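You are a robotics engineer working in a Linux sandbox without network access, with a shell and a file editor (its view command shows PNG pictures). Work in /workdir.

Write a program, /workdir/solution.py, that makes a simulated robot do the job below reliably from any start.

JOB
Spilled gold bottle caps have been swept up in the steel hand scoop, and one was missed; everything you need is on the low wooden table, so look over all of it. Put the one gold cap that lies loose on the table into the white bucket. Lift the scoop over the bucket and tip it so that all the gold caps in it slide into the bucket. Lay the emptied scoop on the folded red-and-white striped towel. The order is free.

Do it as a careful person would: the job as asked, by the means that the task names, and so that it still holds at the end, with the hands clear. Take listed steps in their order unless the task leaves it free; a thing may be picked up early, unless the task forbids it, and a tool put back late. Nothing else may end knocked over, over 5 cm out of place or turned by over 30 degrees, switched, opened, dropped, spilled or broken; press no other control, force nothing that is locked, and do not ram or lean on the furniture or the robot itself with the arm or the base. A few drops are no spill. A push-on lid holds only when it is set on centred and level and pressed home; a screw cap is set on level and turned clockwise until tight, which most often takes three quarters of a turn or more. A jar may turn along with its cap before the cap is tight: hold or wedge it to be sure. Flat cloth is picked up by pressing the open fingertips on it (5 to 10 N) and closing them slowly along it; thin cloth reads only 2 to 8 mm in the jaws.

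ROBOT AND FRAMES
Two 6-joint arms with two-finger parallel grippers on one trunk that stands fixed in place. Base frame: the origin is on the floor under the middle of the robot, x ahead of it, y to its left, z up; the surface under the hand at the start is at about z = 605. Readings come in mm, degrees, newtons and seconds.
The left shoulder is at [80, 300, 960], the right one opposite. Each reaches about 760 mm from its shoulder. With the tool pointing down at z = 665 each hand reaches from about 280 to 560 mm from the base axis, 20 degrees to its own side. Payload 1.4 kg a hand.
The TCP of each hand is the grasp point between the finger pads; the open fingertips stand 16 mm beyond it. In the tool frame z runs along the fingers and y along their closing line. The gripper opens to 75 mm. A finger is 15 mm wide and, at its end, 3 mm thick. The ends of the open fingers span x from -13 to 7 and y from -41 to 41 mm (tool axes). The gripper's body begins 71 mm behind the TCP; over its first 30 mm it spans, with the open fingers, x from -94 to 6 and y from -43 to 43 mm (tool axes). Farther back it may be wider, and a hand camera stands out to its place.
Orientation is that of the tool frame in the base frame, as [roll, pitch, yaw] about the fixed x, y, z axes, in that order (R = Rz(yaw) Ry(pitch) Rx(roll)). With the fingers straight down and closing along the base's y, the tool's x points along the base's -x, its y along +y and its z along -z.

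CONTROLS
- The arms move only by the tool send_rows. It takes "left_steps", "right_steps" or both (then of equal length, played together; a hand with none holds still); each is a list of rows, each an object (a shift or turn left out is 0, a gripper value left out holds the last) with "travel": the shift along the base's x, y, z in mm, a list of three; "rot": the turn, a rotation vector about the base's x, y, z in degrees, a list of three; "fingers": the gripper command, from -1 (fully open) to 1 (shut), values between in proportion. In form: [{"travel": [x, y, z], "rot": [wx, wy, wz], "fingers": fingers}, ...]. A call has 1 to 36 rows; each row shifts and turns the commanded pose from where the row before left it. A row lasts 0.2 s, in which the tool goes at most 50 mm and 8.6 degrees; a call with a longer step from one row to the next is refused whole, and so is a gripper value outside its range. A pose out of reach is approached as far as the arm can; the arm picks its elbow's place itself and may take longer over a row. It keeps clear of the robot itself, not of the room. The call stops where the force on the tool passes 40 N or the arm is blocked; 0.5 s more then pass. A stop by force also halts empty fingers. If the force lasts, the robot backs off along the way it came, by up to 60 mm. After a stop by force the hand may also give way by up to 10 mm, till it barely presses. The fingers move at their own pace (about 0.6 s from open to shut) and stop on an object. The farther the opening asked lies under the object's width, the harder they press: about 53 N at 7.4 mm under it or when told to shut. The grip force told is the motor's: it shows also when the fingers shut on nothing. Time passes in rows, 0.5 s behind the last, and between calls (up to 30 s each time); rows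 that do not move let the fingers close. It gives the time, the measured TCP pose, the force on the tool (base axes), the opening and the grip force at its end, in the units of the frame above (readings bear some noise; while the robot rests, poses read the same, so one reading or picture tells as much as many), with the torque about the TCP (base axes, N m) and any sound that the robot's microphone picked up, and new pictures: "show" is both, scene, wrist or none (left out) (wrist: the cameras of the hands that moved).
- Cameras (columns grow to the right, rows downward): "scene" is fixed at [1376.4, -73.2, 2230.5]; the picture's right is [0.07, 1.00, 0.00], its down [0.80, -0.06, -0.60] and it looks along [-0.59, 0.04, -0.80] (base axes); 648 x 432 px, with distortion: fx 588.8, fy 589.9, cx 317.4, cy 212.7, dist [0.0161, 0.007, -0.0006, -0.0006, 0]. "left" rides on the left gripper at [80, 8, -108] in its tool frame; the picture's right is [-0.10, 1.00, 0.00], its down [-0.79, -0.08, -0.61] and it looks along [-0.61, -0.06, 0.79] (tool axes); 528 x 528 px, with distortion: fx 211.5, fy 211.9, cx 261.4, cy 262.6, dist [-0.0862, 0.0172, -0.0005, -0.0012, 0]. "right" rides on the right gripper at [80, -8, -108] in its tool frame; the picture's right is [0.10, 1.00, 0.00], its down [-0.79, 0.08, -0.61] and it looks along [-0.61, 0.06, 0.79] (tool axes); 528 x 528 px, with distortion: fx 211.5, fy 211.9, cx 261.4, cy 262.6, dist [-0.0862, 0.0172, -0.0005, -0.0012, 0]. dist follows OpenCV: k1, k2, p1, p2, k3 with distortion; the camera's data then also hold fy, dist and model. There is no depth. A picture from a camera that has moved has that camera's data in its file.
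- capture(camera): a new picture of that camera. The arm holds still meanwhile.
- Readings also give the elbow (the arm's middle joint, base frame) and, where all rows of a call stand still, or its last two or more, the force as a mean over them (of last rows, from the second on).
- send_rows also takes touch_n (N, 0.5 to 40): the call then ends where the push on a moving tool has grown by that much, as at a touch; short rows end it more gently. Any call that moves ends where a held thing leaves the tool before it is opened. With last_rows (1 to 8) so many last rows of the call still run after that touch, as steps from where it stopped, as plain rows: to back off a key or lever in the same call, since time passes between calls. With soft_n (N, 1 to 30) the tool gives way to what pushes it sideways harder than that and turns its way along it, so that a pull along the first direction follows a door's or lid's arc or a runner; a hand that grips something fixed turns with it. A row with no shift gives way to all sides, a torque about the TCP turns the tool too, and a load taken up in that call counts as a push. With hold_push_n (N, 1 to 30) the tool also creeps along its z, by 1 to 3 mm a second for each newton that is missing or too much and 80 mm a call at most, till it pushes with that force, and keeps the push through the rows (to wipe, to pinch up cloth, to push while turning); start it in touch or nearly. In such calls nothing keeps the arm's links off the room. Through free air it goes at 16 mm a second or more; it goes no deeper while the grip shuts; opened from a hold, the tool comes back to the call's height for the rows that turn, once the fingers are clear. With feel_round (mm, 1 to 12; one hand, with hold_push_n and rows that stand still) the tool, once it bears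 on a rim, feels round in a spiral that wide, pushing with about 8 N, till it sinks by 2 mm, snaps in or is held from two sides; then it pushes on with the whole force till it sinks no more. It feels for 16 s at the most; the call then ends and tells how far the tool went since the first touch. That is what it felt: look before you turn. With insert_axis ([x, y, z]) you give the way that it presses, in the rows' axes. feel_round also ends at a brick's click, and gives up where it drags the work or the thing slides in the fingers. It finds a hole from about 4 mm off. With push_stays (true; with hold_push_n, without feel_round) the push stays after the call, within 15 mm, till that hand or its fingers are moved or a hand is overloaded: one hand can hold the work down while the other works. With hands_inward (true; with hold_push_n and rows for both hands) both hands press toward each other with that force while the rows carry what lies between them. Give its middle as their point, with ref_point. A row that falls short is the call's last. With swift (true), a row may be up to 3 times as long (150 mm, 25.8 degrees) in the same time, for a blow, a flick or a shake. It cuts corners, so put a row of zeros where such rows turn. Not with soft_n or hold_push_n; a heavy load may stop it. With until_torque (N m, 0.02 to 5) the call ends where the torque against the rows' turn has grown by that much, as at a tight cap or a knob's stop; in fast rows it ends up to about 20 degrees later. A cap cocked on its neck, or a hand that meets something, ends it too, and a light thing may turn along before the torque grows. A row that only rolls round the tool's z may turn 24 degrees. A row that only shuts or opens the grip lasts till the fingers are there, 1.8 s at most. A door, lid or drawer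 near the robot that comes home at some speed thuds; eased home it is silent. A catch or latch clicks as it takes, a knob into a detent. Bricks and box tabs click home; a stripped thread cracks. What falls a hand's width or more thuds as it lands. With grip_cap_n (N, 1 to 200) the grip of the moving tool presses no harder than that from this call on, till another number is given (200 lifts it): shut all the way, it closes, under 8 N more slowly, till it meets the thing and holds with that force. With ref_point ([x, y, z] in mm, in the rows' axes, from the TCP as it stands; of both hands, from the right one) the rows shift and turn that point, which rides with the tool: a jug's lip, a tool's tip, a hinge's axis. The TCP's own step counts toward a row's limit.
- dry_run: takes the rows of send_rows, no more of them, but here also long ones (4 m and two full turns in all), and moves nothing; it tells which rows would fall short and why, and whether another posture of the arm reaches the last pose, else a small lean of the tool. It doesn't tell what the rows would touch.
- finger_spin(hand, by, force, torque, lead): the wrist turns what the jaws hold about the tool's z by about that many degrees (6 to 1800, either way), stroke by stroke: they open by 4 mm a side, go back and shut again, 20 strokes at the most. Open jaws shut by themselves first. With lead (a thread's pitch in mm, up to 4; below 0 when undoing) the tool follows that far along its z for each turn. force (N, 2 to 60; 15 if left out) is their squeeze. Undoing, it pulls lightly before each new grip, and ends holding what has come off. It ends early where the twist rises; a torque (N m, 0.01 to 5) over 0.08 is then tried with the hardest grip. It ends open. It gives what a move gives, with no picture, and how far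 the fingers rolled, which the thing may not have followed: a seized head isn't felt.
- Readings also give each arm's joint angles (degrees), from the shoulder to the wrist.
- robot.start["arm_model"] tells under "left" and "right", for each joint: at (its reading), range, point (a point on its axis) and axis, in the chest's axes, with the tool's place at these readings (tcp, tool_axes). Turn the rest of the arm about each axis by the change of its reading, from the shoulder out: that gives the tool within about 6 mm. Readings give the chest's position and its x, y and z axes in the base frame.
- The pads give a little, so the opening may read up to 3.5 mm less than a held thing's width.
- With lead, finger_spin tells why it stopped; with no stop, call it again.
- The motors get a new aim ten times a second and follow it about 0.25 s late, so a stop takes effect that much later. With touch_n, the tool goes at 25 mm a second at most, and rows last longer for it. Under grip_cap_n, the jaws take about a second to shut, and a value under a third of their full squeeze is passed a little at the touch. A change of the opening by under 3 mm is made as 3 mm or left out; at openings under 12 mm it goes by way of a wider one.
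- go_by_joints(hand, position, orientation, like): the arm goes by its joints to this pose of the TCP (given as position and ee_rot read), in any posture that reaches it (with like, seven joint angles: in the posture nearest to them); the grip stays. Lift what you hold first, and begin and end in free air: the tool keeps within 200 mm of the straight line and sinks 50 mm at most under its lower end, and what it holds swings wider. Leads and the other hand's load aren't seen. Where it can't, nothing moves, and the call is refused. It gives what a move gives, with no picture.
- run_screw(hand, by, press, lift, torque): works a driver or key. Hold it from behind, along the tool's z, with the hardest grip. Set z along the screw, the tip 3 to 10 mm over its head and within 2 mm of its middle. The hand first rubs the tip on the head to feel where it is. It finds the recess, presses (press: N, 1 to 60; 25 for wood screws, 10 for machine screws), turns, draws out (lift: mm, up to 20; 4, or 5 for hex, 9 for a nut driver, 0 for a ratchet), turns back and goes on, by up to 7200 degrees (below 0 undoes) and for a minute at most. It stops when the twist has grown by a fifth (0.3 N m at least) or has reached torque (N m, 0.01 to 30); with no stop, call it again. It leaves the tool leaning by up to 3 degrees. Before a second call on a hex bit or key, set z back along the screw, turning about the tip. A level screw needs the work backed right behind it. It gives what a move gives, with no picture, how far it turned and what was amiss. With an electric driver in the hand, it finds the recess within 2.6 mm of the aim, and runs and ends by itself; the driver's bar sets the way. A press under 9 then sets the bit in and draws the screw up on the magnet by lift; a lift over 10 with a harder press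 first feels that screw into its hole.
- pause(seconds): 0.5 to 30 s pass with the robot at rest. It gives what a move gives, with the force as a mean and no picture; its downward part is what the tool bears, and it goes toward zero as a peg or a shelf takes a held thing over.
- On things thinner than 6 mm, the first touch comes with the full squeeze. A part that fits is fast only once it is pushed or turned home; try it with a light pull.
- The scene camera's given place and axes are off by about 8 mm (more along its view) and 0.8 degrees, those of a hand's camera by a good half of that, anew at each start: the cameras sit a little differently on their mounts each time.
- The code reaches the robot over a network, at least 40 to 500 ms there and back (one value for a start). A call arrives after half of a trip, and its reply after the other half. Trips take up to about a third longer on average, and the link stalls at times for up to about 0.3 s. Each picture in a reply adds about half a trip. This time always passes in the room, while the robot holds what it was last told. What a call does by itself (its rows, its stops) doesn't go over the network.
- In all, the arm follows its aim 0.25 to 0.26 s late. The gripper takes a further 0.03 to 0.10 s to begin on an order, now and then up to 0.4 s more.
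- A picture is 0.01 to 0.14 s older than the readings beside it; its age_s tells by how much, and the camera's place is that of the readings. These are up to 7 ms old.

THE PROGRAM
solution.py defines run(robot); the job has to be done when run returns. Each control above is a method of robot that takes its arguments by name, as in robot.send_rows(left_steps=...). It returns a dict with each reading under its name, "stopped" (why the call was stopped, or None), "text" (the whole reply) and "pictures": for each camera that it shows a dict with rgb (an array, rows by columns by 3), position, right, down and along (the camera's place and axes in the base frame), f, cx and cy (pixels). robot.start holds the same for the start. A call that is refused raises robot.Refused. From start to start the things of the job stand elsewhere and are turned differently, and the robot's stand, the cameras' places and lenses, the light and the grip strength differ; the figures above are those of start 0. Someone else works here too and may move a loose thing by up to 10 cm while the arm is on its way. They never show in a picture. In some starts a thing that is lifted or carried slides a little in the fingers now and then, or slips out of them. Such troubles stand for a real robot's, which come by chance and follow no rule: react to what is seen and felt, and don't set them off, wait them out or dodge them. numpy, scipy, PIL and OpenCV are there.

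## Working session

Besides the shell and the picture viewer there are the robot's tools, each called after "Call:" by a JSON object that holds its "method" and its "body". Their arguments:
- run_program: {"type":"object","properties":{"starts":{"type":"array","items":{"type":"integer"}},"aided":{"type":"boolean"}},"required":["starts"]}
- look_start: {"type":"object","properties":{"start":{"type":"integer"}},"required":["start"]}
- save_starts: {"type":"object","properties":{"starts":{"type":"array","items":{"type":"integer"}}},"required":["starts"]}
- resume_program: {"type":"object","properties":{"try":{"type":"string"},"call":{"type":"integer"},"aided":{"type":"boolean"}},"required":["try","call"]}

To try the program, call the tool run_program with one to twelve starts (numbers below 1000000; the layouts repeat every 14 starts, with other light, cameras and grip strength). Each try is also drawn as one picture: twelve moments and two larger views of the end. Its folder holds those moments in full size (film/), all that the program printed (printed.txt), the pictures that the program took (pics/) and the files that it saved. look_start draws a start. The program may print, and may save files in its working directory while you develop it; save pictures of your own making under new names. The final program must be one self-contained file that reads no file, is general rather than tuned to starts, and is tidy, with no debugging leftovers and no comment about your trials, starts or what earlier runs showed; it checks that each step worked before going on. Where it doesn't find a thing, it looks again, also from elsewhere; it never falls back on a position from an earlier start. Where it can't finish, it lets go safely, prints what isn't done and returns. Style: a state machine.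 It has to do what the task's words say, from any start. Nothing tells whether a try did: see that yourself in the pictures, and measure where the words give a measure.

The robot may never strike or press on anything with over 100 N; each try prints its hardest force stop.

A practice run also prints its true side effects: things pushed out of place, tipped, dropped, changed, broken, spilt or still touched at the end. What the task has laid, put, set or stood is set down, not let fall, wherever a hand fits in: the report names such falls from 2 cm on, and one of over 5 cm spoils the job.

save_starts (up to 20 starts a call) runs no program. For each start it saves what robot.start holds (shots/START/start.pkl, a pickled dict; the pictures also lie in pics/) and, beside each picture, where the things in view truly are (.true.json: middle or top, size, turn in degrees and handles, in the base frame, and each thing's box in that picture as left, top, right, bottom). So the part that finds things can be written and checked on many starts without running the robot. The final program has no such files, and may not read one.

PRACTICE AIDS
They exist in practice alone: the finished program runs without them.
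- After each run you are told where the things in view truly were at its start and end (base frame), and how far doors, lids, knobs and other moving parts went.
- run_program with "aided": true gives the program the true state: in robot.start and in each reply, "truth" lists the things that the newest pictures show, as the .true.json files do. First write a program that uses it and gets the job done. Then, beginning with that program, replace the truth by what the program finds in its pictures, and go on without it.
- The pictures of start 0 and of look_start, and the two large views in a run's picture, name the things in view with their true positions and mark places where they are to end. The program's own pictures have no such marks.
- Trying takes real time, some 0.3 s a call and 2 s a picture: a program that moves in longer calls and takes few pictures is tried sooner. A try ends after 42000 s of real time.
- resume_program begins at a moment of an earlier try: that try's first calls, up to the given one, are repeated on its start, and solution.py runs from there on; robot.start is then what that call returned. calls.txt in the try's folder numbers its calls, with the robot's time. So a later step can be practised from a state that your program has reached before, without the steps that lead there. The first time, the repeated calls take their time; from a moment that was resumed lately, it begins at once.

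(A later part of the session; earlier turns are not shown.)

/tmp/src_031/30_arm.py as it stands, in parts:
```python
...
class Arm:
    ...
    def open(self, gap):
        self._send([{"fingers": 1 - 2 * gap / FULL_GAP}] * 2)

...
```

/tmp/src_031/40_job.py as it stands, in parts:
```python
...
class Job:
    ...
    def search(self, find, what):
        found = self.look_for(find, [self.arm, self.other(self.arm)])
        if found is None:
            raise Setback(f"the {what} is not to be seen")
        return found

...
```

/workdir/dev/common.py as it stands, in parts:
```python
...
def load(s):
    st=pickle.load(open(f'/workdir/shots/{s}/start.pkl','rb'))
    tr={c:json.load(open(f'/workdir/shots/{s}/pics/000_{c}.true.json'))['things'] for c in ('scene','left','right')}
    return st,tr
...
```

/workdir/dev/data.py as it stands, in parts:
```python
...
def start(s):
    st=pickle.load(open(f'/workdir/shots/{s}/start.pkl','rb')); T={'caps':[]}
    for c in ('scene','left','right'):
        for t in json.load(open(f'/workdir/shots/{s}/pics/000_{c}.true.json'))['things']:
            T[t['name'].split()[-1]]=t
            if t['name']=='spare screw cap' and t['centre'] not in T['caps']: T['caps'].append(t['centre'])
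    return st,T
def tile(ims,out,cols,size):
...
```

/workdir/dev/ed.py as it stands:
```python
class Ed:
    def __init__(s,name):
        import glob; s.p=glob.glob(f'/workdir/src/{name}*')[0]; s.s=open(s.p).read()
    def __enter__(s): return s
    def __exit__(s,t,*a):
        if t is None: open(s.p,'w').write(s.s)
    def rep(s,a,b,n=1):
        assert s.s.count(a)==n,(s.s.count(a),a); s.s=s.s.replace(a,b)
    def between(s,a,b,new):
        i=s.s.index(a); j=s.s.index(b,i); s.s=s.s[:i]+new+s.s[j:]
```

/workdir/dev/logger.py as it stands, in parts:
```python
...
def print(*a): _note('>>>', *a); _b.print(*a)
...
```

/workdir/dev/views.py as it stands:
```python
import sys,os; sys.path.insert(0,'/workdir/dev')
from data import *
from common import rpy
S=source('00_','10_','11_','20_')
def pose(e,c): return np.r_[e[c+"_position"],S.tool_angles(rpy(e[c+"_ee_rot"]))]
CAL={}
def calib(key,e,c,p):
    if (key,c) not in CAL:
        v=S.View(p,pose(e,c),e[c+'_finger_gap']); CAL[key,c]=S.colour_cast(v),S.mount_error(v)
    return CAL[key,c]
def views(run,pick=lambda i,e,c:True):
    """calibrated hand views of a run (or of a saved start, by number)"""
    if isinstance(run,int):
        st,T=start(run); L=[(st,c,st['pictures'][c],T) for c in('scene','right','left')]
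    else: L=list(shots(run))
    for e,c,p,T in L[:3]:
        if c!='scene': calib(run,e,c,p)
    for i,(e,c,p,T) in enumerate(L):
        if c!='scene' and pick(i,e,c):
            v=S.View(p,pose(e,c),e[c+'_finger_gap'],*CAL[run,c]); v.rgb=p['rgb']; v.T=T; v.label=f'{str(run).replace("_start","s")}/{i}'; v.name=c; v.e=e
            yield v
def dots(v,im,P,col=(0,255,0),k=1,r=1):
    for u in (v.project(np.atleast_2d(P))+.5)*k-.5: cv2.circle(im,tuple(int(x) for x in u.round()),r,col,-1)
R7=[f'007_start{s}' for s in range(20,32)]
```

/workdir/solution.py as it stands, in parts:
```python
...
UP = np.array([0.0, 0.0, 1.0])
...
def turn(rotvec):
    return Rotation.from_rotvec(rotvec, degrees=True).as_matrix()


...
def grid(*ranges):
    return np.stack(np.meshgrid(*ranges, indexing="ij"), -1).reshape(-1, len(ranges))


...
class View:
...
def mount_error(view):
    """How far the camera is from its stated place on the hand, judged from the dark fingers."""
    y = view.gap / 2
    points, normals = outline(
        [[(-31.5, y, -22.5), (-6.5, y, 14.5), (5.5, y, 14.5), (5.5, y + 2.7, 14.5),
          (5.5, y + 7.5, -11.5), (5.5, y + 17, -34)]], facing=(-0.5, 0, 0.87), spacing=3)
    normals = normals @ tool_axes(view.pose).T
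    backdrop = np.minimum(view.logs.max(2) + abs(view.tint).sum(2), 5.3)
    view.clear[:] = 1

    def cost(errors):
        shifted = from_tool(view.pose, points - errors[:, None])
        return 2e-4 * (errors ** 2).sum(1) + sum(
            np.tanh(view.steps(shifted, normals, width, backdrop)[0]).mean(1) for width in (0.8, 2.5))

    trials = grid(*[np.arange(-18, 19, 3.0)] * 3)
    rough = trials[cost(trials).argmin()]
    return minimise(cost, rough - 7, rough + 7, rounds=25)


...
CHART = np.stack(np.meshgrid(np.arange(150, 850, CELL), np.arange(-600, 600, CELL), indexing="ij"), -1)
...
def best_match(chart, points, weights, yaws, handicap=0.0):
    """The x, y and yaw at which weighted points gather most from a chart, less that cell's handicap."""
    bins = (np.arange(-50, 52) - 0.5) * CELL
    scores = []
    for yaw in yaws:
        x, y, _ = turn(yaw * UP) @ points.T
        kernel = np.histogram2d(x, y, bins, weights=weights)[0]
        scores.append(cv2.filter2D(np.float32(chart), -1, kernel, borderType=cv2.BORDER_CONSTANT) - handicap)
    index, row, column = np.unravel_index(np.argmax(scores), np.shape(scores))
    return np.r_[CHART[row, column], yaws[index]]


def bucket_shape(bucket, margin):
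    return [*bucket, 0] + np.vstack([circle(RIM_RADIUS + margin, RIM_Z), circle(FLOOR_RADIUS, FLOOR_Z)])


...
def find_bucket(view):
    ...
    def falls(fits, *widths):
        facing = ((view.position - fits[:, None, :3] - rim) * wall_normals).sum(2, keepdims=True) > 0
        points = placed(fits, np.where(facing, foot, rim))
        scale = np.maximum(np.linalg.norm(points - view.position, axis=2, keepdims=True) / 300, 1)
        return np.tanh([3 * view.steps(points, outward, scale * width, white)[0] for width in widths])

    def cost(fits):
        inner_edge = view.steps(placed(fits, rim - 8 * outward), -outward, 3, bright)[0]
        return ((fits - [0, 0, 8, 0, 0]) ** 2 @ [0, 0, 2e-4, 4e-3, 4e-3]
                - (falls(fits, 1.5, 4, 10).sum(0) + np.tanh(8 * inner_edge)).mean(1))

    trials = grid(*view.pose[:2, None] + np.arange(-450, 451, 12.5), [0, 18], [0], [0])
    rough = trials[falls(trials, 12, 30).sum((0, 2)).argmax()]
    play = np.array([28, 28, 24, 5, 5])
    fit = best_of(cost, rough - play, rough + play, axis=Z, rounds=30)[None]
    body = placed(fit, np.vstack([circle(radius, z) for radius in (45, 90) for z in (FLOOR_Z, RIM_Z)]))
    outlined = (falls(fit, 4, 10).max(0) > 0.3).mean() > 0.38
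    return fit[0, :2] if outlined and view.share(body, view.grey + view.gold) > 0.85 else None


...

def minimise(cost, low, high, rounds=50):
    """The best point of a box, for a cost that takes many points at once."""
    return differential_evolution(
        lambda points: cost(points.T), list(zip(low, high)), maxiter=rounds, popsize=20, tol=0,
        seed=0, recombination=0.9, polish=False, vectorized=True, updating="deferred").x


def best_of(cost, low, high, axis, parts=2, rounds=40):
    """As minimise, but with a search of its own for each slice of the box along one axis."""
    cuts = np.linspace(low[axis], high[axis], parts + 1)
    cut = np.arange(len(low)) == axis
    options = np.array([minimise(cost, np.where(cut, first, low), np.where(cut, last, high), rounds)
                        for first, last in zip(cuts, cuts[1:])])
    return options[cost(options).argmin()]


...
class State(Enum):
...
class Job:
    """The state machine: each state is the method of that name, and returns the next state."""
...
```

View /workdir/runs/032_start309/film.png

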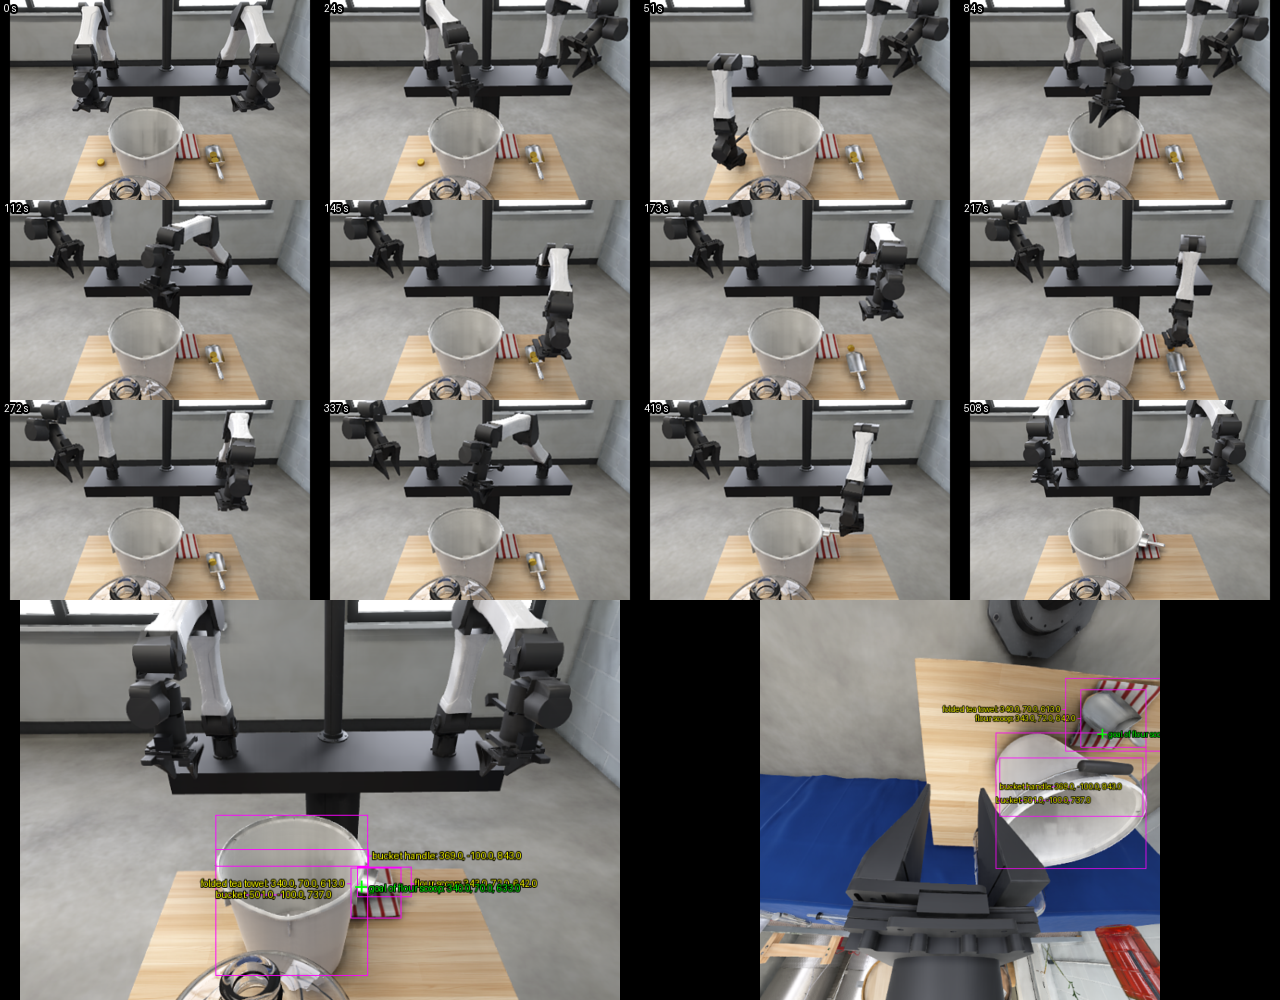

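```bash
cd /workdir && cat > dev/floor.py <<'E'
"""the last picture into the bucket of each run"""
import sys,os,re; sys.path.insert(0,'/workdir/dev')
from data import *
B={0:(550,-50),5:(550,-50),11:(550,-50),12:(550,-50),1:(500,-100),2:(500,0),7:(500,0),3:(511,-127),4:(500,-50),6:(500,-50),8:(500,-50),13:(500,-50),9:(550,-100),10:(600,-50)}
ims=[]
for d in sorted(glob.glob('/workdir/runs/'+sys.argv[1]+'*')):
    s=int(re.search(r'start(\d+)',d)[1]); b=np.r_[B[s%14],612]; best=None
    for f in sorted(glob.glob(d+'/pics/*t.json'),key=lambda f:int(os.path.basename(f).split('_')[0])):
        p=json.load(open(f)); c=np.array(p['position']); R=np.array([p['right'],p['down'],p['along']]); l=R@(b-c)
        tcp=c+134*R[2]
        if np.linalg.norm((tcp-b)[:2])<110 and abs(tcp[2]-937)<9 and l[2]>0: best=f,l[:2]/l[2]*p['f']*.96+264
    f,u=best; im=cv2.imread(f[:-4]+'png')[...,::-1]; x,y=np.clip(u.astype(int)-95,0,528-190)
    ims.append((f'{s} {os.path.basename(f)[:-5]}',im[y:y+190,x:x+190]))
tile(ims,'/tmp/floor.png',4,300)
E
python dev/floor.py 032
```

```text
(no output)
```

View /tmp/floor.png

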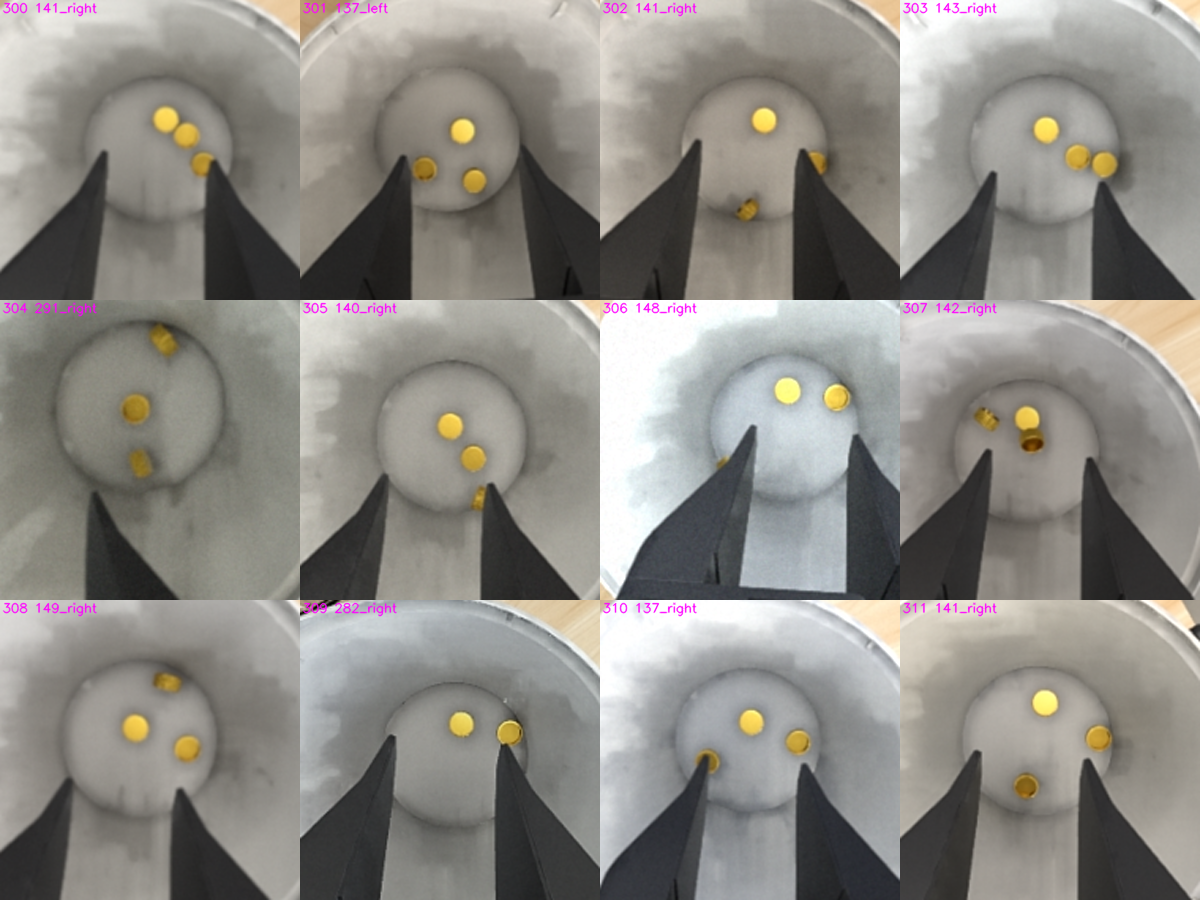

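```bash
cd /workdir && python - <<'E'
import sys,os; sys.path.insert(0,'/workdir/dev')
from data import *
ims=[]
F=sorted(glob.glob('runs/032_start304/pics/*right.json'))
for f in F:
    n=int(os.path.basename(f)[:3]); p=json.load(open(f))
    if 10<n<225: print(n,p['position'],end='; '); ims.append((n,cv2.imread(f[:-4]+'png')[...,::-1]))
tile(ims[:35],'/tmp/a.png',7,220)
E
```

```text
13 [421.0, -154.8, 1029.4]; 23 [480.0, -215.1, 880.1]; 26 [491.6, -172.4, 776.6]; 37 [485.5, -167.2, 735.8]; 44 [434.3, -162.8, 1037.4]; 67 [242.8, -337.3, 1060.5]; 72 [434.9, -162.5, 1036.9]; 87 [240.9, -337.1, 1058.8]; 91 [240.7, -337.2, 1058.8]; 96 [432.7, -161.8, 1036.6]; 110 [243.1, -337.9, 1061.3]; 114 [242.9, -337.9, 1061.3]; 119 [437.1, -158.4, 1033.5]; 132 [244.3, -338.3, 1060.4]; 135 [244.2, -338.4, 1060.4]; 140 [433.1, -170.5, 1031.3]; 147 [470.2, -229.5, 879.4]; 149 [484.6, -181.1, 776.9]; 159 [481.4, -172.7, 738.0]; 167 [243.0, -337.3, 1060.1]; 171 [242.9, -337.5, 1060.1]; 175 [432.5, -170.3, 1031.1]; 186 [462.5, -233.3, 872.4]; 188 [454.6, -204.4, 769.8]; 199 [448.8, -197.0, 729.2]; 205 [656.8, -161.5, 1051.5]; 208 [657.7, -148.6, 1051.6]; 224 [671.0, -148.8, 1031.4]; 
```

View /tmp/a.png

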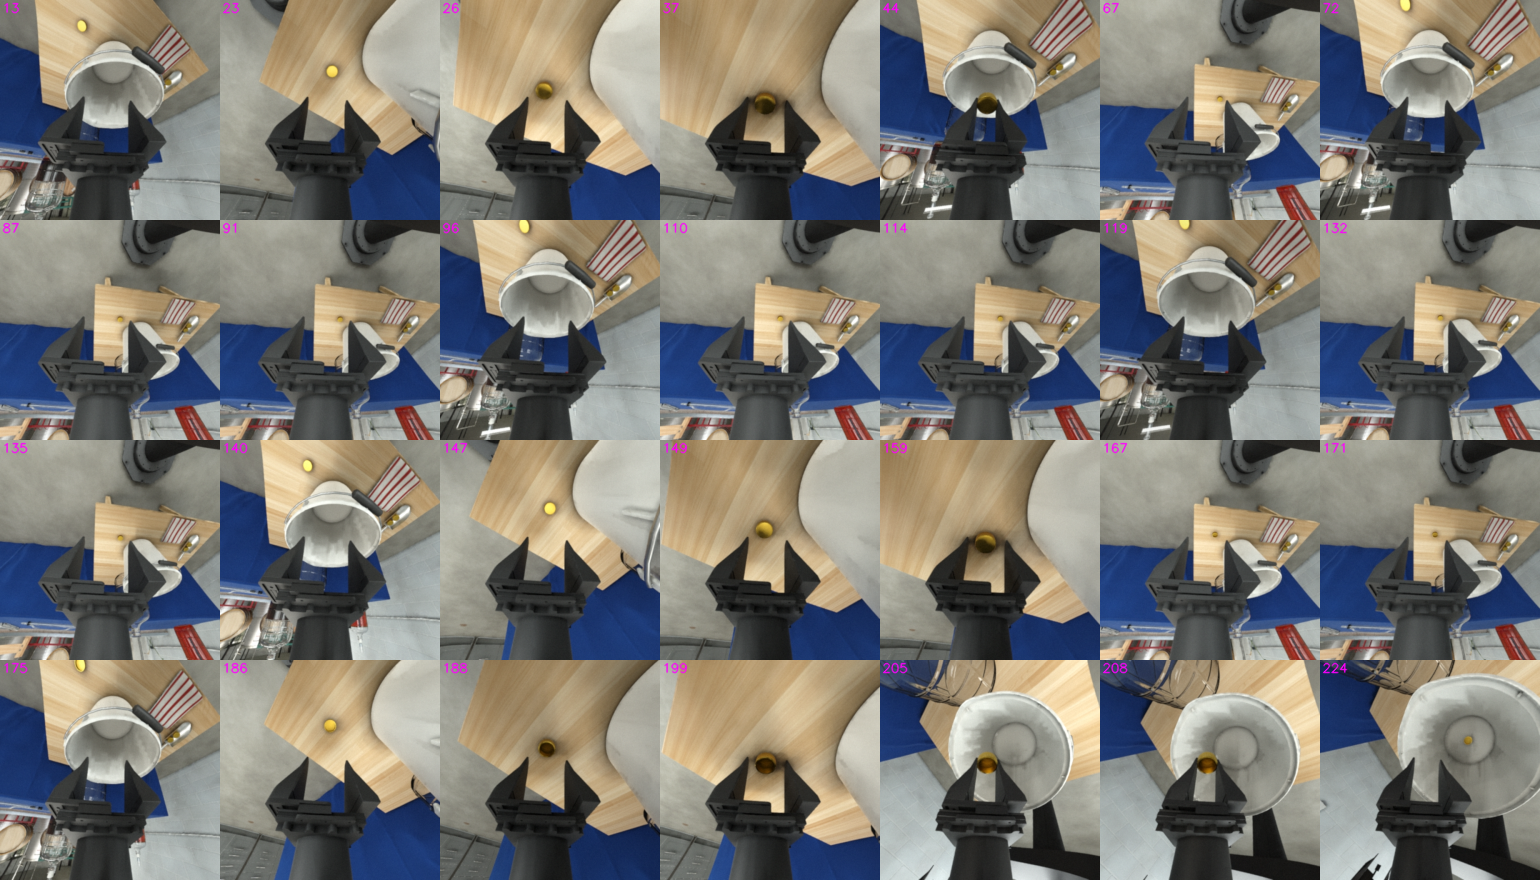

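```bash
cd /workdir && cp solution.py /tmp/solution_032.py && n=$(ls runs/032_start304/pics/*.png | grep -v /000_ | awk -F/ '{split($NF,a,"_"); if (a[1]+0<=67) c++} END {print c}'); grep capture runs/032_start304/calls.txt | sed -n "${n}p"; cat dev/drill_bucket.py; cat > /tmp/place304.py <<'E'

_init = Job.__init__
def _i(job, robot):
    _init(job, robot); job.bucket_place = np.array([600., -50.])
Job.__init__ = _i
Job.put_cap = lambda job: State.DONE
E
dev/build dev/logger.py /tmp/place304.py
```

```text
54 86.1 s capture

def _far(place):
    def act(job):
        f = Job.bucket_too_far; job.bucket_place = np.array(place, float)
        def g(job): Job.bucket_too_far = f; return True
        Job.bucket_too_far = g
    return act
_DRILLS = {10: ('pick_cap', _far((525, -60))), 0: ('pick_cap', _far((530, -135))), 3: ('pick_cap', _far((470, -60))), 12: ('pick_cap', _far((490, -105)))}
1510 solution.py
```

Call:
{"method": "resume_program", "body": {"try": "032_start304", "call": 54, "aided": true}}

```text
start 304: the program ran to its end; ended at 203 s after 67 calls; force stops 0; side effects: spare cap is still touched; picture: runs/033_start304/film.png
truly, at the start (base frame, mm): spare screw cap middle [523.0, -227.0, 613.0], turned -90.0 degrees; bucket middle [600.0, -50.0, 737.0], turned -90.0 degrees; flour scoop middle [550.0, 260.0, 626.0], turned 0.0 degrees; spare screw cap middle [550.0, 258.0, 622.0], turned -90.0 degrees; spare screw cap middle [514.0, 259.0, 621.0], turned -90.0 degrees; folded tea towel middle [440.0, 120.0, 613.0], turned -90.0 degrees; bucket handle middle [467.0, -50.0, 843.0], turned to 93.0 degrees (shut 93.0, open -93.0)
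truly, at the end (base frame, mm): spare screw cap middle [527.0, -224.0, 613.0], turned -90.0 degrees; bucket middle [611.0, -63.0, 737.0], turned -93.0 degrees; flour scoop middle [550.0, 260.0, 626.0], turned 0.0 degrees; spare screw cap middle [550.0, 258.0, 622.0], turned -90.0 degrees; spare screw cap middle [514.0, 259.0, 621.0], turned -90.0 degrees; folded tea towel middle [440.0, 120.0, 613.0], turned -90.0 degrees; bucket handle middle [479.0, -56.0, 843.0], turned to 93.0 degrees (shut 93.0, open -93.0)
truly, parts that move: bucket handle turns from 93 (shut) to -93 (open) degrees: 93 at the start, 93 to 93 on the way, 93 at the end
DRAW_BUCKET: the bucket has not come within reach
Not done: a loose cap is not in the bucket; the scoop is not emptied into the bucket; the scoop is not on the towel.
```

```bash
cd /workdir && dev/build; grep -E "draw_bucket|'bucket'|>>>" runs/033_start304/trace.txt | cut -c1-170
```

```text
1448 solution.py
      truth {'bucket': ([646.0, -72.0, 737.0], -93.0, 0), 'scoop': ([550.0, 260.0, 626.0], 0.0, 0), 'towel': ([440.0, 120.0, 613.0], -90.0, 0), 'caps': [[526.0, -224.0, 6
#8 t100.8 r draw_bucket>open n2 [ 552.9 -116.6  985.9   20.5   29.6   -0.3] F[-3.4, -1.5, -0.9] g75.0/0.0  
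#9 t103.4 r draw_bucket>travel n10 [517.9 -23.4 956.   70.3  19.4 -15.4] F[-10.4, -8.4, -4.0] g75.0/0.1  
#10 capture left pic8 draw_bucket>follow_bucket
#11 t106.6 r draw_bucket n8 [517.2 -23.5 875.4  70.8  18.4 -14.7] F[8.4, 5.3, 0.8] g75.0/0.1  
#12 t112.2 r draw_bucket>grip n3 [519.7 -23.9 881.8  70.9  18.7 -15.9] F[-2.9, -1.6, -0.5] g8.2/23.4  
#13 t114.5 r draw_bucket n9 [484.   -9.8 882.1  70.5  19.1 -17.3] F[6.6, 2.9, 1.4] g7.9/21.4  
#14 t115.9 r draw_bucket>open n2 [476.   -8.2 877.9  70.9  18.5 -15.9] F[3.8, 2.1, -0.1] g75.0/0.0  
#15 t117.5 r draw_bucket>measure_bucket>travel>retreat n5 [473.  -10.8 946.5  71.   18.3 -15.7] F[-0.9, -1.7, -0.9] g75.0/0.0  
#16 t120.1 r draw_bucket>measure_bucket>travel n9 [514.  -90.5 958.5  25.4  20.   -0.7] F[-12.3, -6.5, -4.5] g75.0/0.1  
#17 capture right pic9 draw_bucket>measure_bucket
      truth {'bucket': ([624.0, -51.0, 737.0], -88.0, 0)}
>>> DRAW_BUCKET: the bucket has not come within reach
#28 t141.9 r draw_bucket>open n2 [ 534.2 -104.3  966.7   22.4   23.8   -0.3] F[-2.6, -1.4, -1.5] g75.0/0.1  
#29 t145.5 r draw_bucket>travel n14 [490.6 -74.7 955.5 101.3   3.4  -8.3] F[-7.3, -5.4, -3.1] g75.0/0.0  
#30 capture left pic15 draw_bucket>follow_bucket
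#31 t148.5 r draw_bucket n8 [491.3 -73.4 875.9 101.4   3.   -7.4] F[4.7, 2.5, 0.4] g75.0/0.1  
#32 t154.0 r draw_bucket>grip n3 [492.5 -71.2 877.1 102.4   3.   -8.1] F[-0.8, -0.5, -0.4] g9.4/28.8  
#33 t155.8 r draw_bucket n6 [474.  -74.7 877.6 102.3   3.2  -9.4] F[10.0, 4.7, -0.5] g9.4/28.6  
#34 t157.2 r draw_bucket>open n2 [466.7 -79.1 875.9 102.1   2.7  -7.8] F[1.9, 0.9, -0.8] g74.7/0.1  
#35 t158.9 r draw_bucket>measure_bucket>travel>retreat n5 [465.3 -80.3 945.3 102.    2.6  -7.6] F[-6.0, -4.9, -3.8] g74.7/0.1  
#36 t162.1 r draw_bucket>measure_bucket>travel n13 [512.9 -87.9 957.   25.5  19.6  -0.2] F[-9.1, -3.8, -3.0] g74.7/0.1  
#37 capture right pic16 draw_bucket>measure_bucket
      truth {'bucket': ([611.0, -63.0, 737.0], -93.0, 0)}
>>> Not done: a loose cap is not in the bucket; the scoop is not emptied into the bucket; the scoop is not on the towel.
```

```bash
cd /workdir && cmp solution.py /tmp/solution_032.py && cmp solution.py runs/032_start300/solution.py && echo same
```

```text
same
```

Call:
{"method": "run_program", "body": {"starts": [312,313,314,315,316,317,318,319,320,321,322,323], "aided": false}}

```text
start 312: the program ran to its end; ended at 243 s after 118 calls; force stops 0; side effects: none; picture: runs/034_start312/film.png
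truly, at the start (base frame, mm): spare screw cap middle [501.0, -229.0, 613.0], turned 133.0 degrees; bucket middle [500.0, -50.0, 737.0], turned -90.0 degrees; flour scoop middle [450.0, 260.0, 626.0], turned 0.0 degrees; spare screw cap middle [450.0, 258.0, 622.0], turned -90.0 degrees; spare screw cap middle [414.0, 259.0, 621.0], turned -90.0 degrees; folded tea towel middle [340.0, 120.0, 613.0], turned -90.0 degrees; bucket handle middle [367.0, -50.0, 843.0], turned to 93.0 degrees (shut 93.0, open -93.0)
truly, at the end (base frame, mm): bucket middle [500.0, -50.0, 737.0], turned -90.0 degrees; flour scoop middle [349.0, 123.0, 642.0], turned 46.0 degrees; spare screw cap middle [428.0, -90.0, 617.0], turned -63.0 degrees; spare screw cap middle [499.0, -90.0, 617.0], turned 178.0 degrees; folded tea towel middle [340.0, 120.0, 613.0], turned -90.0 degrees; bucket handle middle [367.0, -50.0, 843.0], turned to 93.0 degrees (shut 93.0, open -93.0)
truly, parts that move: bucket handle turns from 93 (shut) to -93 (open) degrees: 93 at the start, 93 to 93 on the way, 93 at the end
The job is done.

start 313: the program ran to its end; ended at 576 s after 287 calls; force stops 0; side effects: none; picture: runs/034_start313/film.png
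truly, at the start (base frame, mm): spare screw cap middle [437.0, -258.0, 613.0], turned 36.0 degrees; bucket middle [550.0, -50.0, 737.0], turned -90.0 degrees; flour scoop middle [500.0, 260.0, 626.0], turned 0.0 degrees; spare screw cap middle [500.0, 258.0, 622.0], turned -90.0 degrees; spare screw cap middle [464.0, 259.0, 621.0], turned -90.0 degrees; folded tea towel middle [390.0, 120.0, 613.0], turned -90.0 degrees; bucket handle middle [417.0, -50.0, 843.0], turned to 93.0 degrees (shut 93.0, open -93.0)
truly, at the end (base frame, mm): bucket middle [550.0, -50.0, 737.0], turned -90.0 degrees; flour scoop middle [377.0, 110.0, 642.0], turned -123.0 degrees; folded tea towel middle [388.0, 124.0, 613.0], turned -92.0 degrees; bucket handle middle [417.0, -50.0, 843.0], turned to 93.0 degrees (shut 93.0, open -93.0)
truly, parts that move: bucket handle turns from 93 (shut) to -93 (open) degrees: 93 at the start, 93 to 93 on the way, 93 at the end
PICK_CAP: the fingers are not round it
POUR: stopped in row 10 (left hand): the held thing left the tool
The job is done, unless a cap was spilled and has rolled off the table.

start 314: the program ran to its end; ended at 207 s after 117 calls; force stops 0; side effects: none; picture: runs/034_start314/film.png
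truly, at the start (base frame, mm): spare screw cap middle [348.0, -255.0, 613.0], turned 3.0 degrees; bucket middle [500.0, -50.0, 737.0], turned -90.0 degrees; flour scoop middle [450.0, 260.0, 626.0], turned 0.0 degrees; spare screw cap middle [450.0, 258.0, 622.0], turned -90.0 degrees; spare screw cap middle [414.0, 259.0, 621.0], turned -90.0 degrees; folded tea towel middle [340.0, 120.0, 613.0], turned -90.0 degrees; bucket handle middle [367.0, -50.0, 843.0], turned to 93.0 degrees (shut 93.0, open -93.0)
truly, at the end (base frame, mm): bucket middle [500.0, -50.0, 737.0], turned -90.0 degrees; flour scoop middle [346.0, 120.0, 642.0], turned 48.0 degrees; folded tea towel middle [340.0, 120.0, 613.0], turned -90.0 degrees; bucket handle middle [368.0, -50.0, 843.0], turned to 93.0 degrees (shut 93.0, open -93.0)
truly, parts that move: bucket handle turns from 93 (shut) to -93 (open) degrees: 93 at the start, 93 to 93 on the way, 93 at the end
The job is done.

start 315: the program ran to its end; ended at 227 s after 116 calls; force stops 0; side effects: none; picture: runs/034_start315/film.png
truly, at the start (base frame, mm): spare screw cap middle [395.0, -201.0, 613.0], turned 62.0 degrees; bucket middle [500.0, 0.0, 737.0], turned -90.0 degrees; flour scoop middle [450.0, 310.0, 626.0], turned 0.0 degrees; spare screw cap middle [450.0, 308.0, 622.0], turned -90.0 degrees; spare screw cap middle [414.0, 309.0, 621.0], turned -90.0 degrees; folded tea towel middle [340.0, 170.0, 613.0], turned -90.0 degrees; bucket handle middle [367.0, 0.0, 843.0], turned to 93.0 degrees (shut 93.0, open -93.0)
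truly, at the end (base frame, mm): bucket middle [501.0, 1.0, 737.0], turned -90.0 degrees; flour scoop middle [347.0, 173.0, 642.0], turned 44.0 degrees; folded tea towel middle [340.0, 170.0, 613.0], turned -90.0 degrees; bucket handle middle [369.0, 0.0, 843.0], turned to 93.0 degrees (shut 93.0, open -93.0)
truly, parts that move: bucket handle turns from 93 (shut) to -93 (open) degrees: 93 at the start, 93 to 93 on the way, 93 at the end
The job is done.

start 316: the program ran to its end; ended at 235 s after 116 calls; force stops 0; side effects: none; picture: runs/034_start316/film.png
truly, at the start (base frame, mm): spare screw cap middle [317.0, -263.0, 613.0], turned -74.0 degrees; bucket middle [500.0, -50.0, 737.0], turned -90.0 degrees; flour scoop middle [450.0, 260.0, 626.0], turned 0.0 degrees; spare screw cap middle [450.0, 258.0, 622.0], turned -90.0 degrees; spare screw cap middle [414.0, 259.0, 621.0], turned -90.0 degrees; folded tea towel middle [340.0, 120.0, 613.0], turned -90.0 degrees; bucket handle middle [367.0, -50.0, 843.0], turned to 93.0 degrees (shut 93.0, open -93.0)
truly, at the end (base frame, mm): bucket middle [500.0, -48.0, 737.0], turned -89.0 degrees; flour scoop middle [348.0, 122.0, 642.0], turned 48.0 degrees; folded tea towel middle [340.0, 120.0, 613.0], turned -90.0 degrees; bucket handle middle [367.0, -51.0, 843.0], turned to 93.0 degrees (shut 93.0, open -93.0)
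truly, parts that move: bucket handle turns from 93 (shut) to -93 (open) degrees: 93 at the start, 93 to 93 on the way, 93 at the end
The job is done.

start 317: the program ran to its end; ended at 273 s after 123 calls; force stops 0; side effects: none; picture: runs/034_start317/film.png
truly, at the start (base frame, mm): spare screw cap middle [417.0, -272.0, 613.0], turned -173.0 degrees; bucket middle [550.0, -100.0, 737.0], turned -90.0 degrees; flour scoop middle [500.0, 210.0, 626.0], turned 0.0 degrees; spare screw cap middle [500.0, 208.0, 622.0], turned -90.0 degrees; spare screw cap middle [464.0, 209.0, 621.0], turned -90.0 degrees; folded tea towel middle [390.0, 70.0, 613.0], turned -90.0 degrees; bucket handle middle [417.0, -100.0, 843.0], turned to 93.0 degrees (shut 93.0, open -93.0)
truly, at the end (base frame, mm): bucket middle [550.0, -100.0, 737.0], turned -90.0 degrees; flour scoop middle [395.0, 71.0, 642.0], turned 77.0 degrees; folded tea towel middle [390.0, 70.0, 613.0], turned -90.0 degrees; bucket handle middle [417.0, -100.0, 843.0], turned to 93.0 degrees (shut 93.0, open -93.0)
truly, parts that move: bucket handle turns from 93 (shut) to -93 (open) degrees: 93 at the start, 93 to 93 on the way, 93 at the end
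The job is done.

start 318: the program ran to its end; ended at 244 s after 127 calls; force stops 0; side effects: none; picture: runs/034_start318/film.png
truly, at the start (base frame, mm): spare screw cap middle [523.0, -227.0, 613.0], turned -90.0 degrees; bucket middle [600.0, -50.0, 737.0], turned -90.0 degrees; flour scoop middle [550.0, 260.0, 626.0], turned 0.0 degrees; spare screw cap middle [550.0, 258.0, 622.0], turned -90.0 degrees; spare screw cap middle [514.0, 259.0, 621.0], turned -90.0 degrees; folded tea towel middle [440.0, 120.0, 613.0], turned -90.0 degrees; bucket handle middle [467.0, -50.0, 843.0], turned to 93.0 degrees (shut 93.0, open -93.0)
truly, at the end (base frame, mm): bucket middle [598.0, -49.0, 737.0], turned -89.0 degrees; flour scoop middle [443.0, 130.0, 642.0], turned 69.0 degrees; folded tea towel middle [440.0, 120.0, 613.0], turned -90.0 degrees; bucket handle middle [465.0, -52.0, 843.0], turned to 93.0 degrees (shut 93.0, open -93.0)
truly, parts that move: bucket handle turns from 93 (shut) to -93 (open) degrees: 93 at the start, 93 to 93 on the way, 93 at the end
The job is done.

start 319: the program ran to its end; ended at 210 s after 121 calls; force stops 0; side effects: none; picture: runs/034_start319/film.png
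truly, at the start (base frame, mm): spare screw cap middle [363.0, -215.0, 613.0], turned -34.0 degrees; bucket middle [550.0, -50.0, 737.0], turned -90.0 degrees; flour scoop middle [500.0, 260.0, 626.0], turned 0.0 degrees; spare screw cap middle [500.0, 258.0, 622.0], turned -90.0 degrees; spare screw cap middle [464.0, 259.0, 621.0], turned -90.0 degrees; folded tea towel middle [390.0, 120.0, 613.0], turned -90.0 degrees; bucket handle middle [417.0, -50.0, 843.0], turned to 93.0 degrees (shut 93.0, open -93.0)
truly, at the end (base frame, mm): bucket middle [550.0, -50.0, 737.0], turned -90.0 degrees; flour scoop middle [395.0, 126.0, 642.0], turned 66.0 degrees; folded tea towel middle [390.0, 120.0, 613.0], turned -90.0 degrees; bucket handle middle [417.0, -50.0, 843.0], turned to 93.0 degrees (shut 93.0, open -93.0)
truly, parts that move: bucket handle turns from 93 (shut) to -93 (open) degrees: 93 at the start, 93 to 93 on the way, 93 at the end
The job is done.

start 320: the program ran to its end; ended at 259 s after 124 calls; force stops 0; side effects: none; picture: runs/034_start320/film.png
truly, at the start (base frame, mm): spare screw cap middle [530.0, -283.0, 613.0], turned -80.0 degrees; bucket middle [550.0, -50.0, 737.0], turned -90.0 degrees; flour scoop middle [500.0, 260.0, 626.0], turned 0.0 degrees; spare screw cap middle [500.0, 258.0, 622.0], turned -90.0 degrees; spare screw cap middle [464.0, 259.0, 621.0], turned -90.0 degrees; folded tea towel middle [390.0, 120.0, 613.0], turned -90.0 degrees; bucket handle middle [417.0, -50.0, 843.0], turned to 93.0 degrees (shut 93.0, open -93.0)
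truly, at the end (base frame, mm): bucket middle [550.0, -50.0, 737.0], turned -90.0 degrees; flour scoop middle [383.0, 125.0, 642.0], turned 65.0 degrees; spare screw cap middle [494.0, -113.0, 617.0], turned 171.0 degrees; folded tea towel middle [390.0, 120.0, 613.0], turned -90.0 degrees; bucket handle middle [417.0, -50.0, 843.0], turned to 93.0 degrees (shut 93.0, open -93.0)
truly, parts that move: bucket handle turns from 93 (shut) to -93 (open) degrees: 93 at the start, 93 to 93 on the way, 93 at the end
The job is done.

start 321: the program ran to its end; ended at 235 s after 117 calls; force stops 0; side effects: none; picture: runs/034_start321/film.png
truly, at the start (base frame, mm): spare screw cap middle [449.0, -345.0, 613.0], turned 21.0 degrees; bucket middle [500.0, -50.0, 737.0], turned -90.0 degrees; flour scoop middle [450.0, 260.0, 626.0], turned 0.0 degrees; spare screw cap middle [450.0, 258.0, 622.0], turned -90.0 degrees; spare screw cap middle [414.0, 259.0, 621.0], turned -90.0 degrees; folded tea towel middle [340.0, 120.0, 613.0], turned -90.0 degrees; bucket handle middle [367.0, -50.0, 843.0], turned to 93.0 degrees (shut 93.0, open -93.0)
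truly, at the end (base frame, mm): spare screw cap middle [539.0, -73.0, 617.0], turned 172.0 degrees; bucket middle [500.0, -50.0, 737.0], turned -90.0 degrees; flour scoop middle [347.0, 124.0, 642.0], turned 61.0 degrees; spare screw cap middle [476.0, -128.0, 625.0], turned 13.0 degrees; spare screw cap middle [517.0, -122.0, 617.0], turned -126.0 degrees; folded tea towel middle [340.0, 120.0, 613.0], turned -90.0 degrees; bucket handle middle [367.0, -50.0, 843.0], turned to 93.0 degrees (shut 93.0, open -93.0)
truly, parts that move: bucket handle turns from 93 (shut) to -93 (open) degrees: 93 at the start, 93 to 93 on the way, 93 at the end
The job is done.

start 322: the program did not end by itself; ended at 82 s after 41 calls; force stops 0; side effects: spare cap is still touched; picture: runs/034_start322/film.png
truly, at the start (base frame, mm): spare screw cap middle [353.0, -267.0, 613.0], turned -49.0 degrees; bucket middle [550.0, -50.0, 737.0], turned -90.0 degrees; flour scoop middle [500.0, 260.0, 626.0], turned 0.0 degrees; spare screw cap middle [500.0, 258.0, 622.0], turned -90.0 degrees; spare screw cap middle [464.0, 259.0, 621.0], turned -90.0 degrees; folded tea towel middle [390.0, 120.0, 613.0], turned -90.0 degrees; bucket handle middle [417.0, -50.0, 843.0], turned to 93.0 degrees (shut 93.0, open -93.0)
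truly, at the end (base frame, mm): spare screw cap middle [569.0, -57.0, 639.0], turned 93.0 degrees; bucket middle [550.0, -50.0, 737.0], turned -90.0 degrees; flour scoop middle [500.0, 260.0, 626.0], turned 0.0 degrees; spare screw cap middle [500.0, 258.0, 622.0], turned -90.0 degrees; spare screw cap middle [464.0, 259.0, 621.0], turned -90.0 degrees; folded tea towel middle [390.0, 120.0, 613.0], turned -90.0 degrees; bucket handle middle [417.0, -50.0, 843.0], turned to 93.0 degrees (shut 93.0, open -93.0); receiving carboy middle [917.0, -68.0, 819.0], turned -63.0 degrees
truly, parts that move: bucket handle turns from 93 (shut) to -93 (open) degrees: 93 at the start, 93 to 93 on the way, 93 at the end

start 323: the program ran to its end; ended at 246 s after 125 calls; force stops 0; side effects: none; picture: runs/034_start323/film.png
truly, at the start (base frame, mm): spare screw cap middle [444.0, -321.0, 613.0], turned -10.0 degrees; bucket middle [500.0, -100.0, 737.0], turned -90.0 degrees; flour scoop middle [450.0, 210.0, 626.0], turned 0.0 degrees; spare screw cap middle [450.0, 208.0, 622.0], turned -90.0 degrees; spare screw cap middle [414.0, 209.0, 621.0], turned -90.0 degrees; folded tea towel middle [340.0, 70.0, 613.0], turned -90.0 degrees; bucket handle middle [367.0, -100.0, 843.0], turned to 93.0 degrees (shut 93.0, open -93.0)
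truly, at the end (base frame, mm): spare screw cap middle [531.0, -138.0, 617.0], turned 167.0 degrees; bucket middle [501.0, -100.0, 737.0], turned -90.0 degrees; flour scoop middle [346.0, 72.0, 642.0], turned 65.0 degrees; spare screw cap middle [480.0, -131.0, 617.0], turned -4.0 degrees; spare screw cap middle [442.0, -103.0, 617.0], turned -39.0 degrees; folded tea towel middle [340.0, 70.0, 613.0], turned -90.0 degrees; bucket handle middle [368.0, -100.0, 843.0], turned to 93.0 degrees (shut 93.0, open -93.0)
truly, parts that move: bucket handle turns from 93 (shut) to -93 (open) degrees: 93 at the start, 93 to 93 on the way, 93 at the end
The job is done.
```

```bash
cd /workdir; ls -la --time-style=full-iso runs/034_start322 | cut -c24-; echo "printed:"; cat runs/034_start322/printed.txt; tail -14 runs/034_start322/calls.txt; ls -l --time-style=full-iso runs/034_start322/pics | tail -4 | cut -c24-; for d in runs/034_*; do echo $d $(stat -c %y $d/pics/000_left.png | cut -c12-19) $(stat -c %y $d/film.png | cut -c12-19); done; free -m; nproc
```

```text
ent    4096 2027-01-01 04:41:45.029283989 +0000 .
ent    4096 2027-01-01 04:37:32.813274771 +0000 ..
ent     777 1970-01-01 00:00:00.000000000 +0000 calls.txt
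ent    4096 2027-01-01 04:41:45.017283989 +0000 film
ent 1204774 1970-01-01 00:00:00.000000000 +0000 film.png
ent    4096 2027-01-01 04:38:30.191790027 +0000 pics
ent       0 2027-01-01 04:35:52.379502414 +0000 printed.txt
ent   65278 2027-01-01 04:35:52.089317011 +0000 solution.py
printed:
28 53.6 s send_rows
29 54.8 s send_rows
30 56.1 s send_rows
31 57.4 s send_rows
32 57.7 s capture
33 61.8 s send_rows
34 65.0 s send_rows
35 71.3 s send_rows
36 71.6 s capture
37 72.8 s capture
38 75.1 s send_rows
39 79.6 s send_rows
40 80.9 s send_rows
41 82.1 s send_rows
t    272 1970-01-01 00:00:00.000000000 +0000 048_left.json
t 435439 1970-01-01 00:00:00.000000000 +0000 048_left.png
t    280 1970-01-01 00:00:00.000000000 +0000 049_right.json
t 391466 1970-01-01 00:00:00.000000000 +0000 049_right.png
runs/034_start312 00:00:00 00:00:00
runs/034_start313 00:00:00 00:00:00
runs/034_start314 00:00:00 00:00:00
runs/034_start315 00:00:00 00:00:00
runs/034_start316 00:00:00 00:00:00
runs/034_start317 00:00:00 00:00:00
runs/034_start318 00:00:00 00:00:00
runs/034_start319 00:00:00 00:00:00
runs/034_start320 00:00:00 00:00:00
runs/034_start321 00:00:00 00:00:00
runs/034_start322 00:00:00 00:00:00
runs/034_start323 00:00:00 00:00:00
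               total        used        free      shared  buff/cache   available
Mem:            3984         331        3610          13         264        3653
Swap:              0           0           0
2
```

View /workdir/runs/034_start322/film.png

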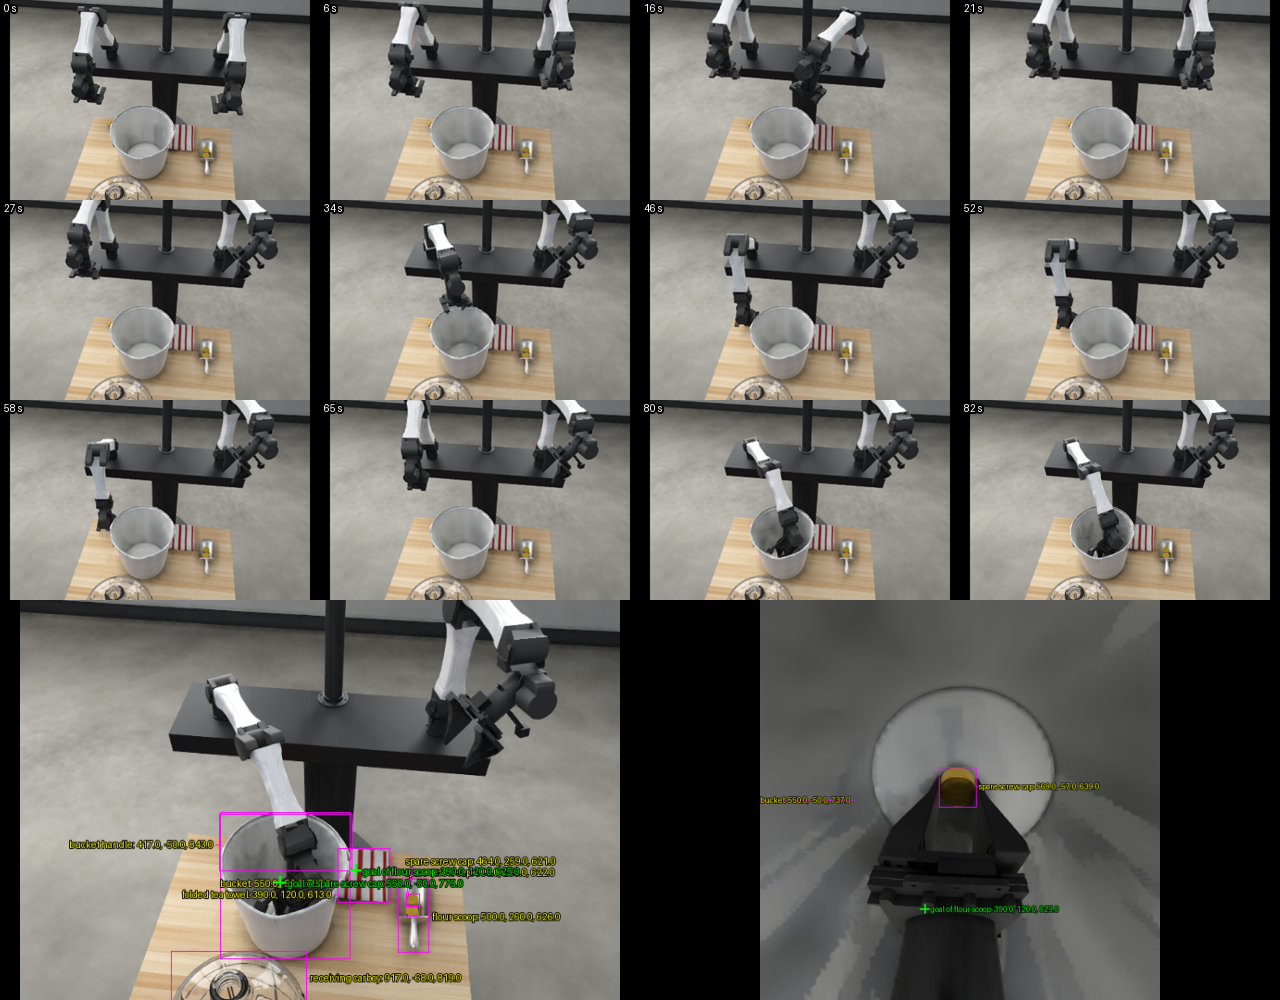

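```bash
cd /workdir && cat > /tmp/e1.py <<'E'
import sys; sys.path.insert(0,'/workdir/dev')
from ed import Ed
with Ed('20') as e:
    e.rep('''def minimise(cost, low, high, rounds=50):''','''def cheapest(cost, trials):
    """The best of many trials, worked through in batches to keep the memory small."""
    batches = np.array_split(trials, len(trials) // 300 + 1)
    return trials[np.concatenate([cost(batch) for batch in batches]).argmin()]


def minimise(cost, low, high, rounds=50):''')
    e.rep('''    return options[cost(options).argmin()]
''','''    return cheapest(cost, options)
''')
with Ed('10') as e:
    e.rep('''    trials = grid(*[np.arange(-18, 19, 3.0)] * 3)
    rough = trials[cost(trials).argmin()]
''','''    rough = cheapest(cost, grid(*[np.arange(-18, 19, 3.0)] * 3))
''')
with Ed('11') as e:
    e.rep('''    rough = trials[falls(trials, 12, 30).sum((0, 2)).argmax()]
''','''    rough = cheapest(lambda fits: -falls(fits, 12, 30).sum((0, 2)), trials)
''')
    e.between('    scores = []\n','\n\ndef bucket_shape','''    matches = []
    for yaw in yaws:
        x, y, _ = turn(yaw * UP) @ points.T
        kernel = np.histogram2d(x, y, bins, weights=weights)[0]
        scores = cv2.filter2D(np.float32(chart), -1, kernel, borderType=cv2.BORDER_CONSTANT) - handicap
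        matches.append((scores.max(), np.r_[CHART[np.unravel_index(scores.argmax(), scores.shape)], yaw]))
    return max(matches, key=lambda match: match[0])[1]
''')
E
python /tmp/e1.py && python /tmp/mem.py && cat > /tmp/reg5.py <<'E'
import sys,types; sys.path.insert(0,'/workdir/dev')
from views import *
O=types.ModuleType('old'); sys.modules['old']=O
for f in sorted(glob.glob('/tmp/src_031/[012]*.py')): exec(compile(open(f).read(),f,'exec'),O.__dict__)
n=bad=0
val=lambda r:None if r is None else np.asarray(getattr(r,'origin',r)).tolist()
for r in '030_start168','029_start155':
  for v in views(r,lambda i,e,c:i%6==0):
    for f in 'find_bucket','find_towel','find_scoop','mount_error':
        n+=1; bad+=val(getattr(O,f)(v))!=val(getattr(S,f)(v))
print(n,'compared',bad,'differ')
E
timeout 500 python /tmp/reg5.py; dev/build; awk 'length>110' solution.py | wc -l; python dev/floor.py 034
```

```text
imports 94 MB
view 19 MB; rss 121 0.03 s
cast 20 MB; rss 126 0.04 s
cap 20 MB; rss 126 0.03 s
towel 21 MB; rss 126 0.08 s
scoop 26 MB; rss 130 1.6 s
hold 30 MB; rss 136 1.87 s
pour 23 MB; rss 136 3.3 s
bucket 21 MB; rss 136 0.88 s
mount 36 MB; rss 143 0.22 s
204 compared 0 differ
1453 solution.py
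0
```

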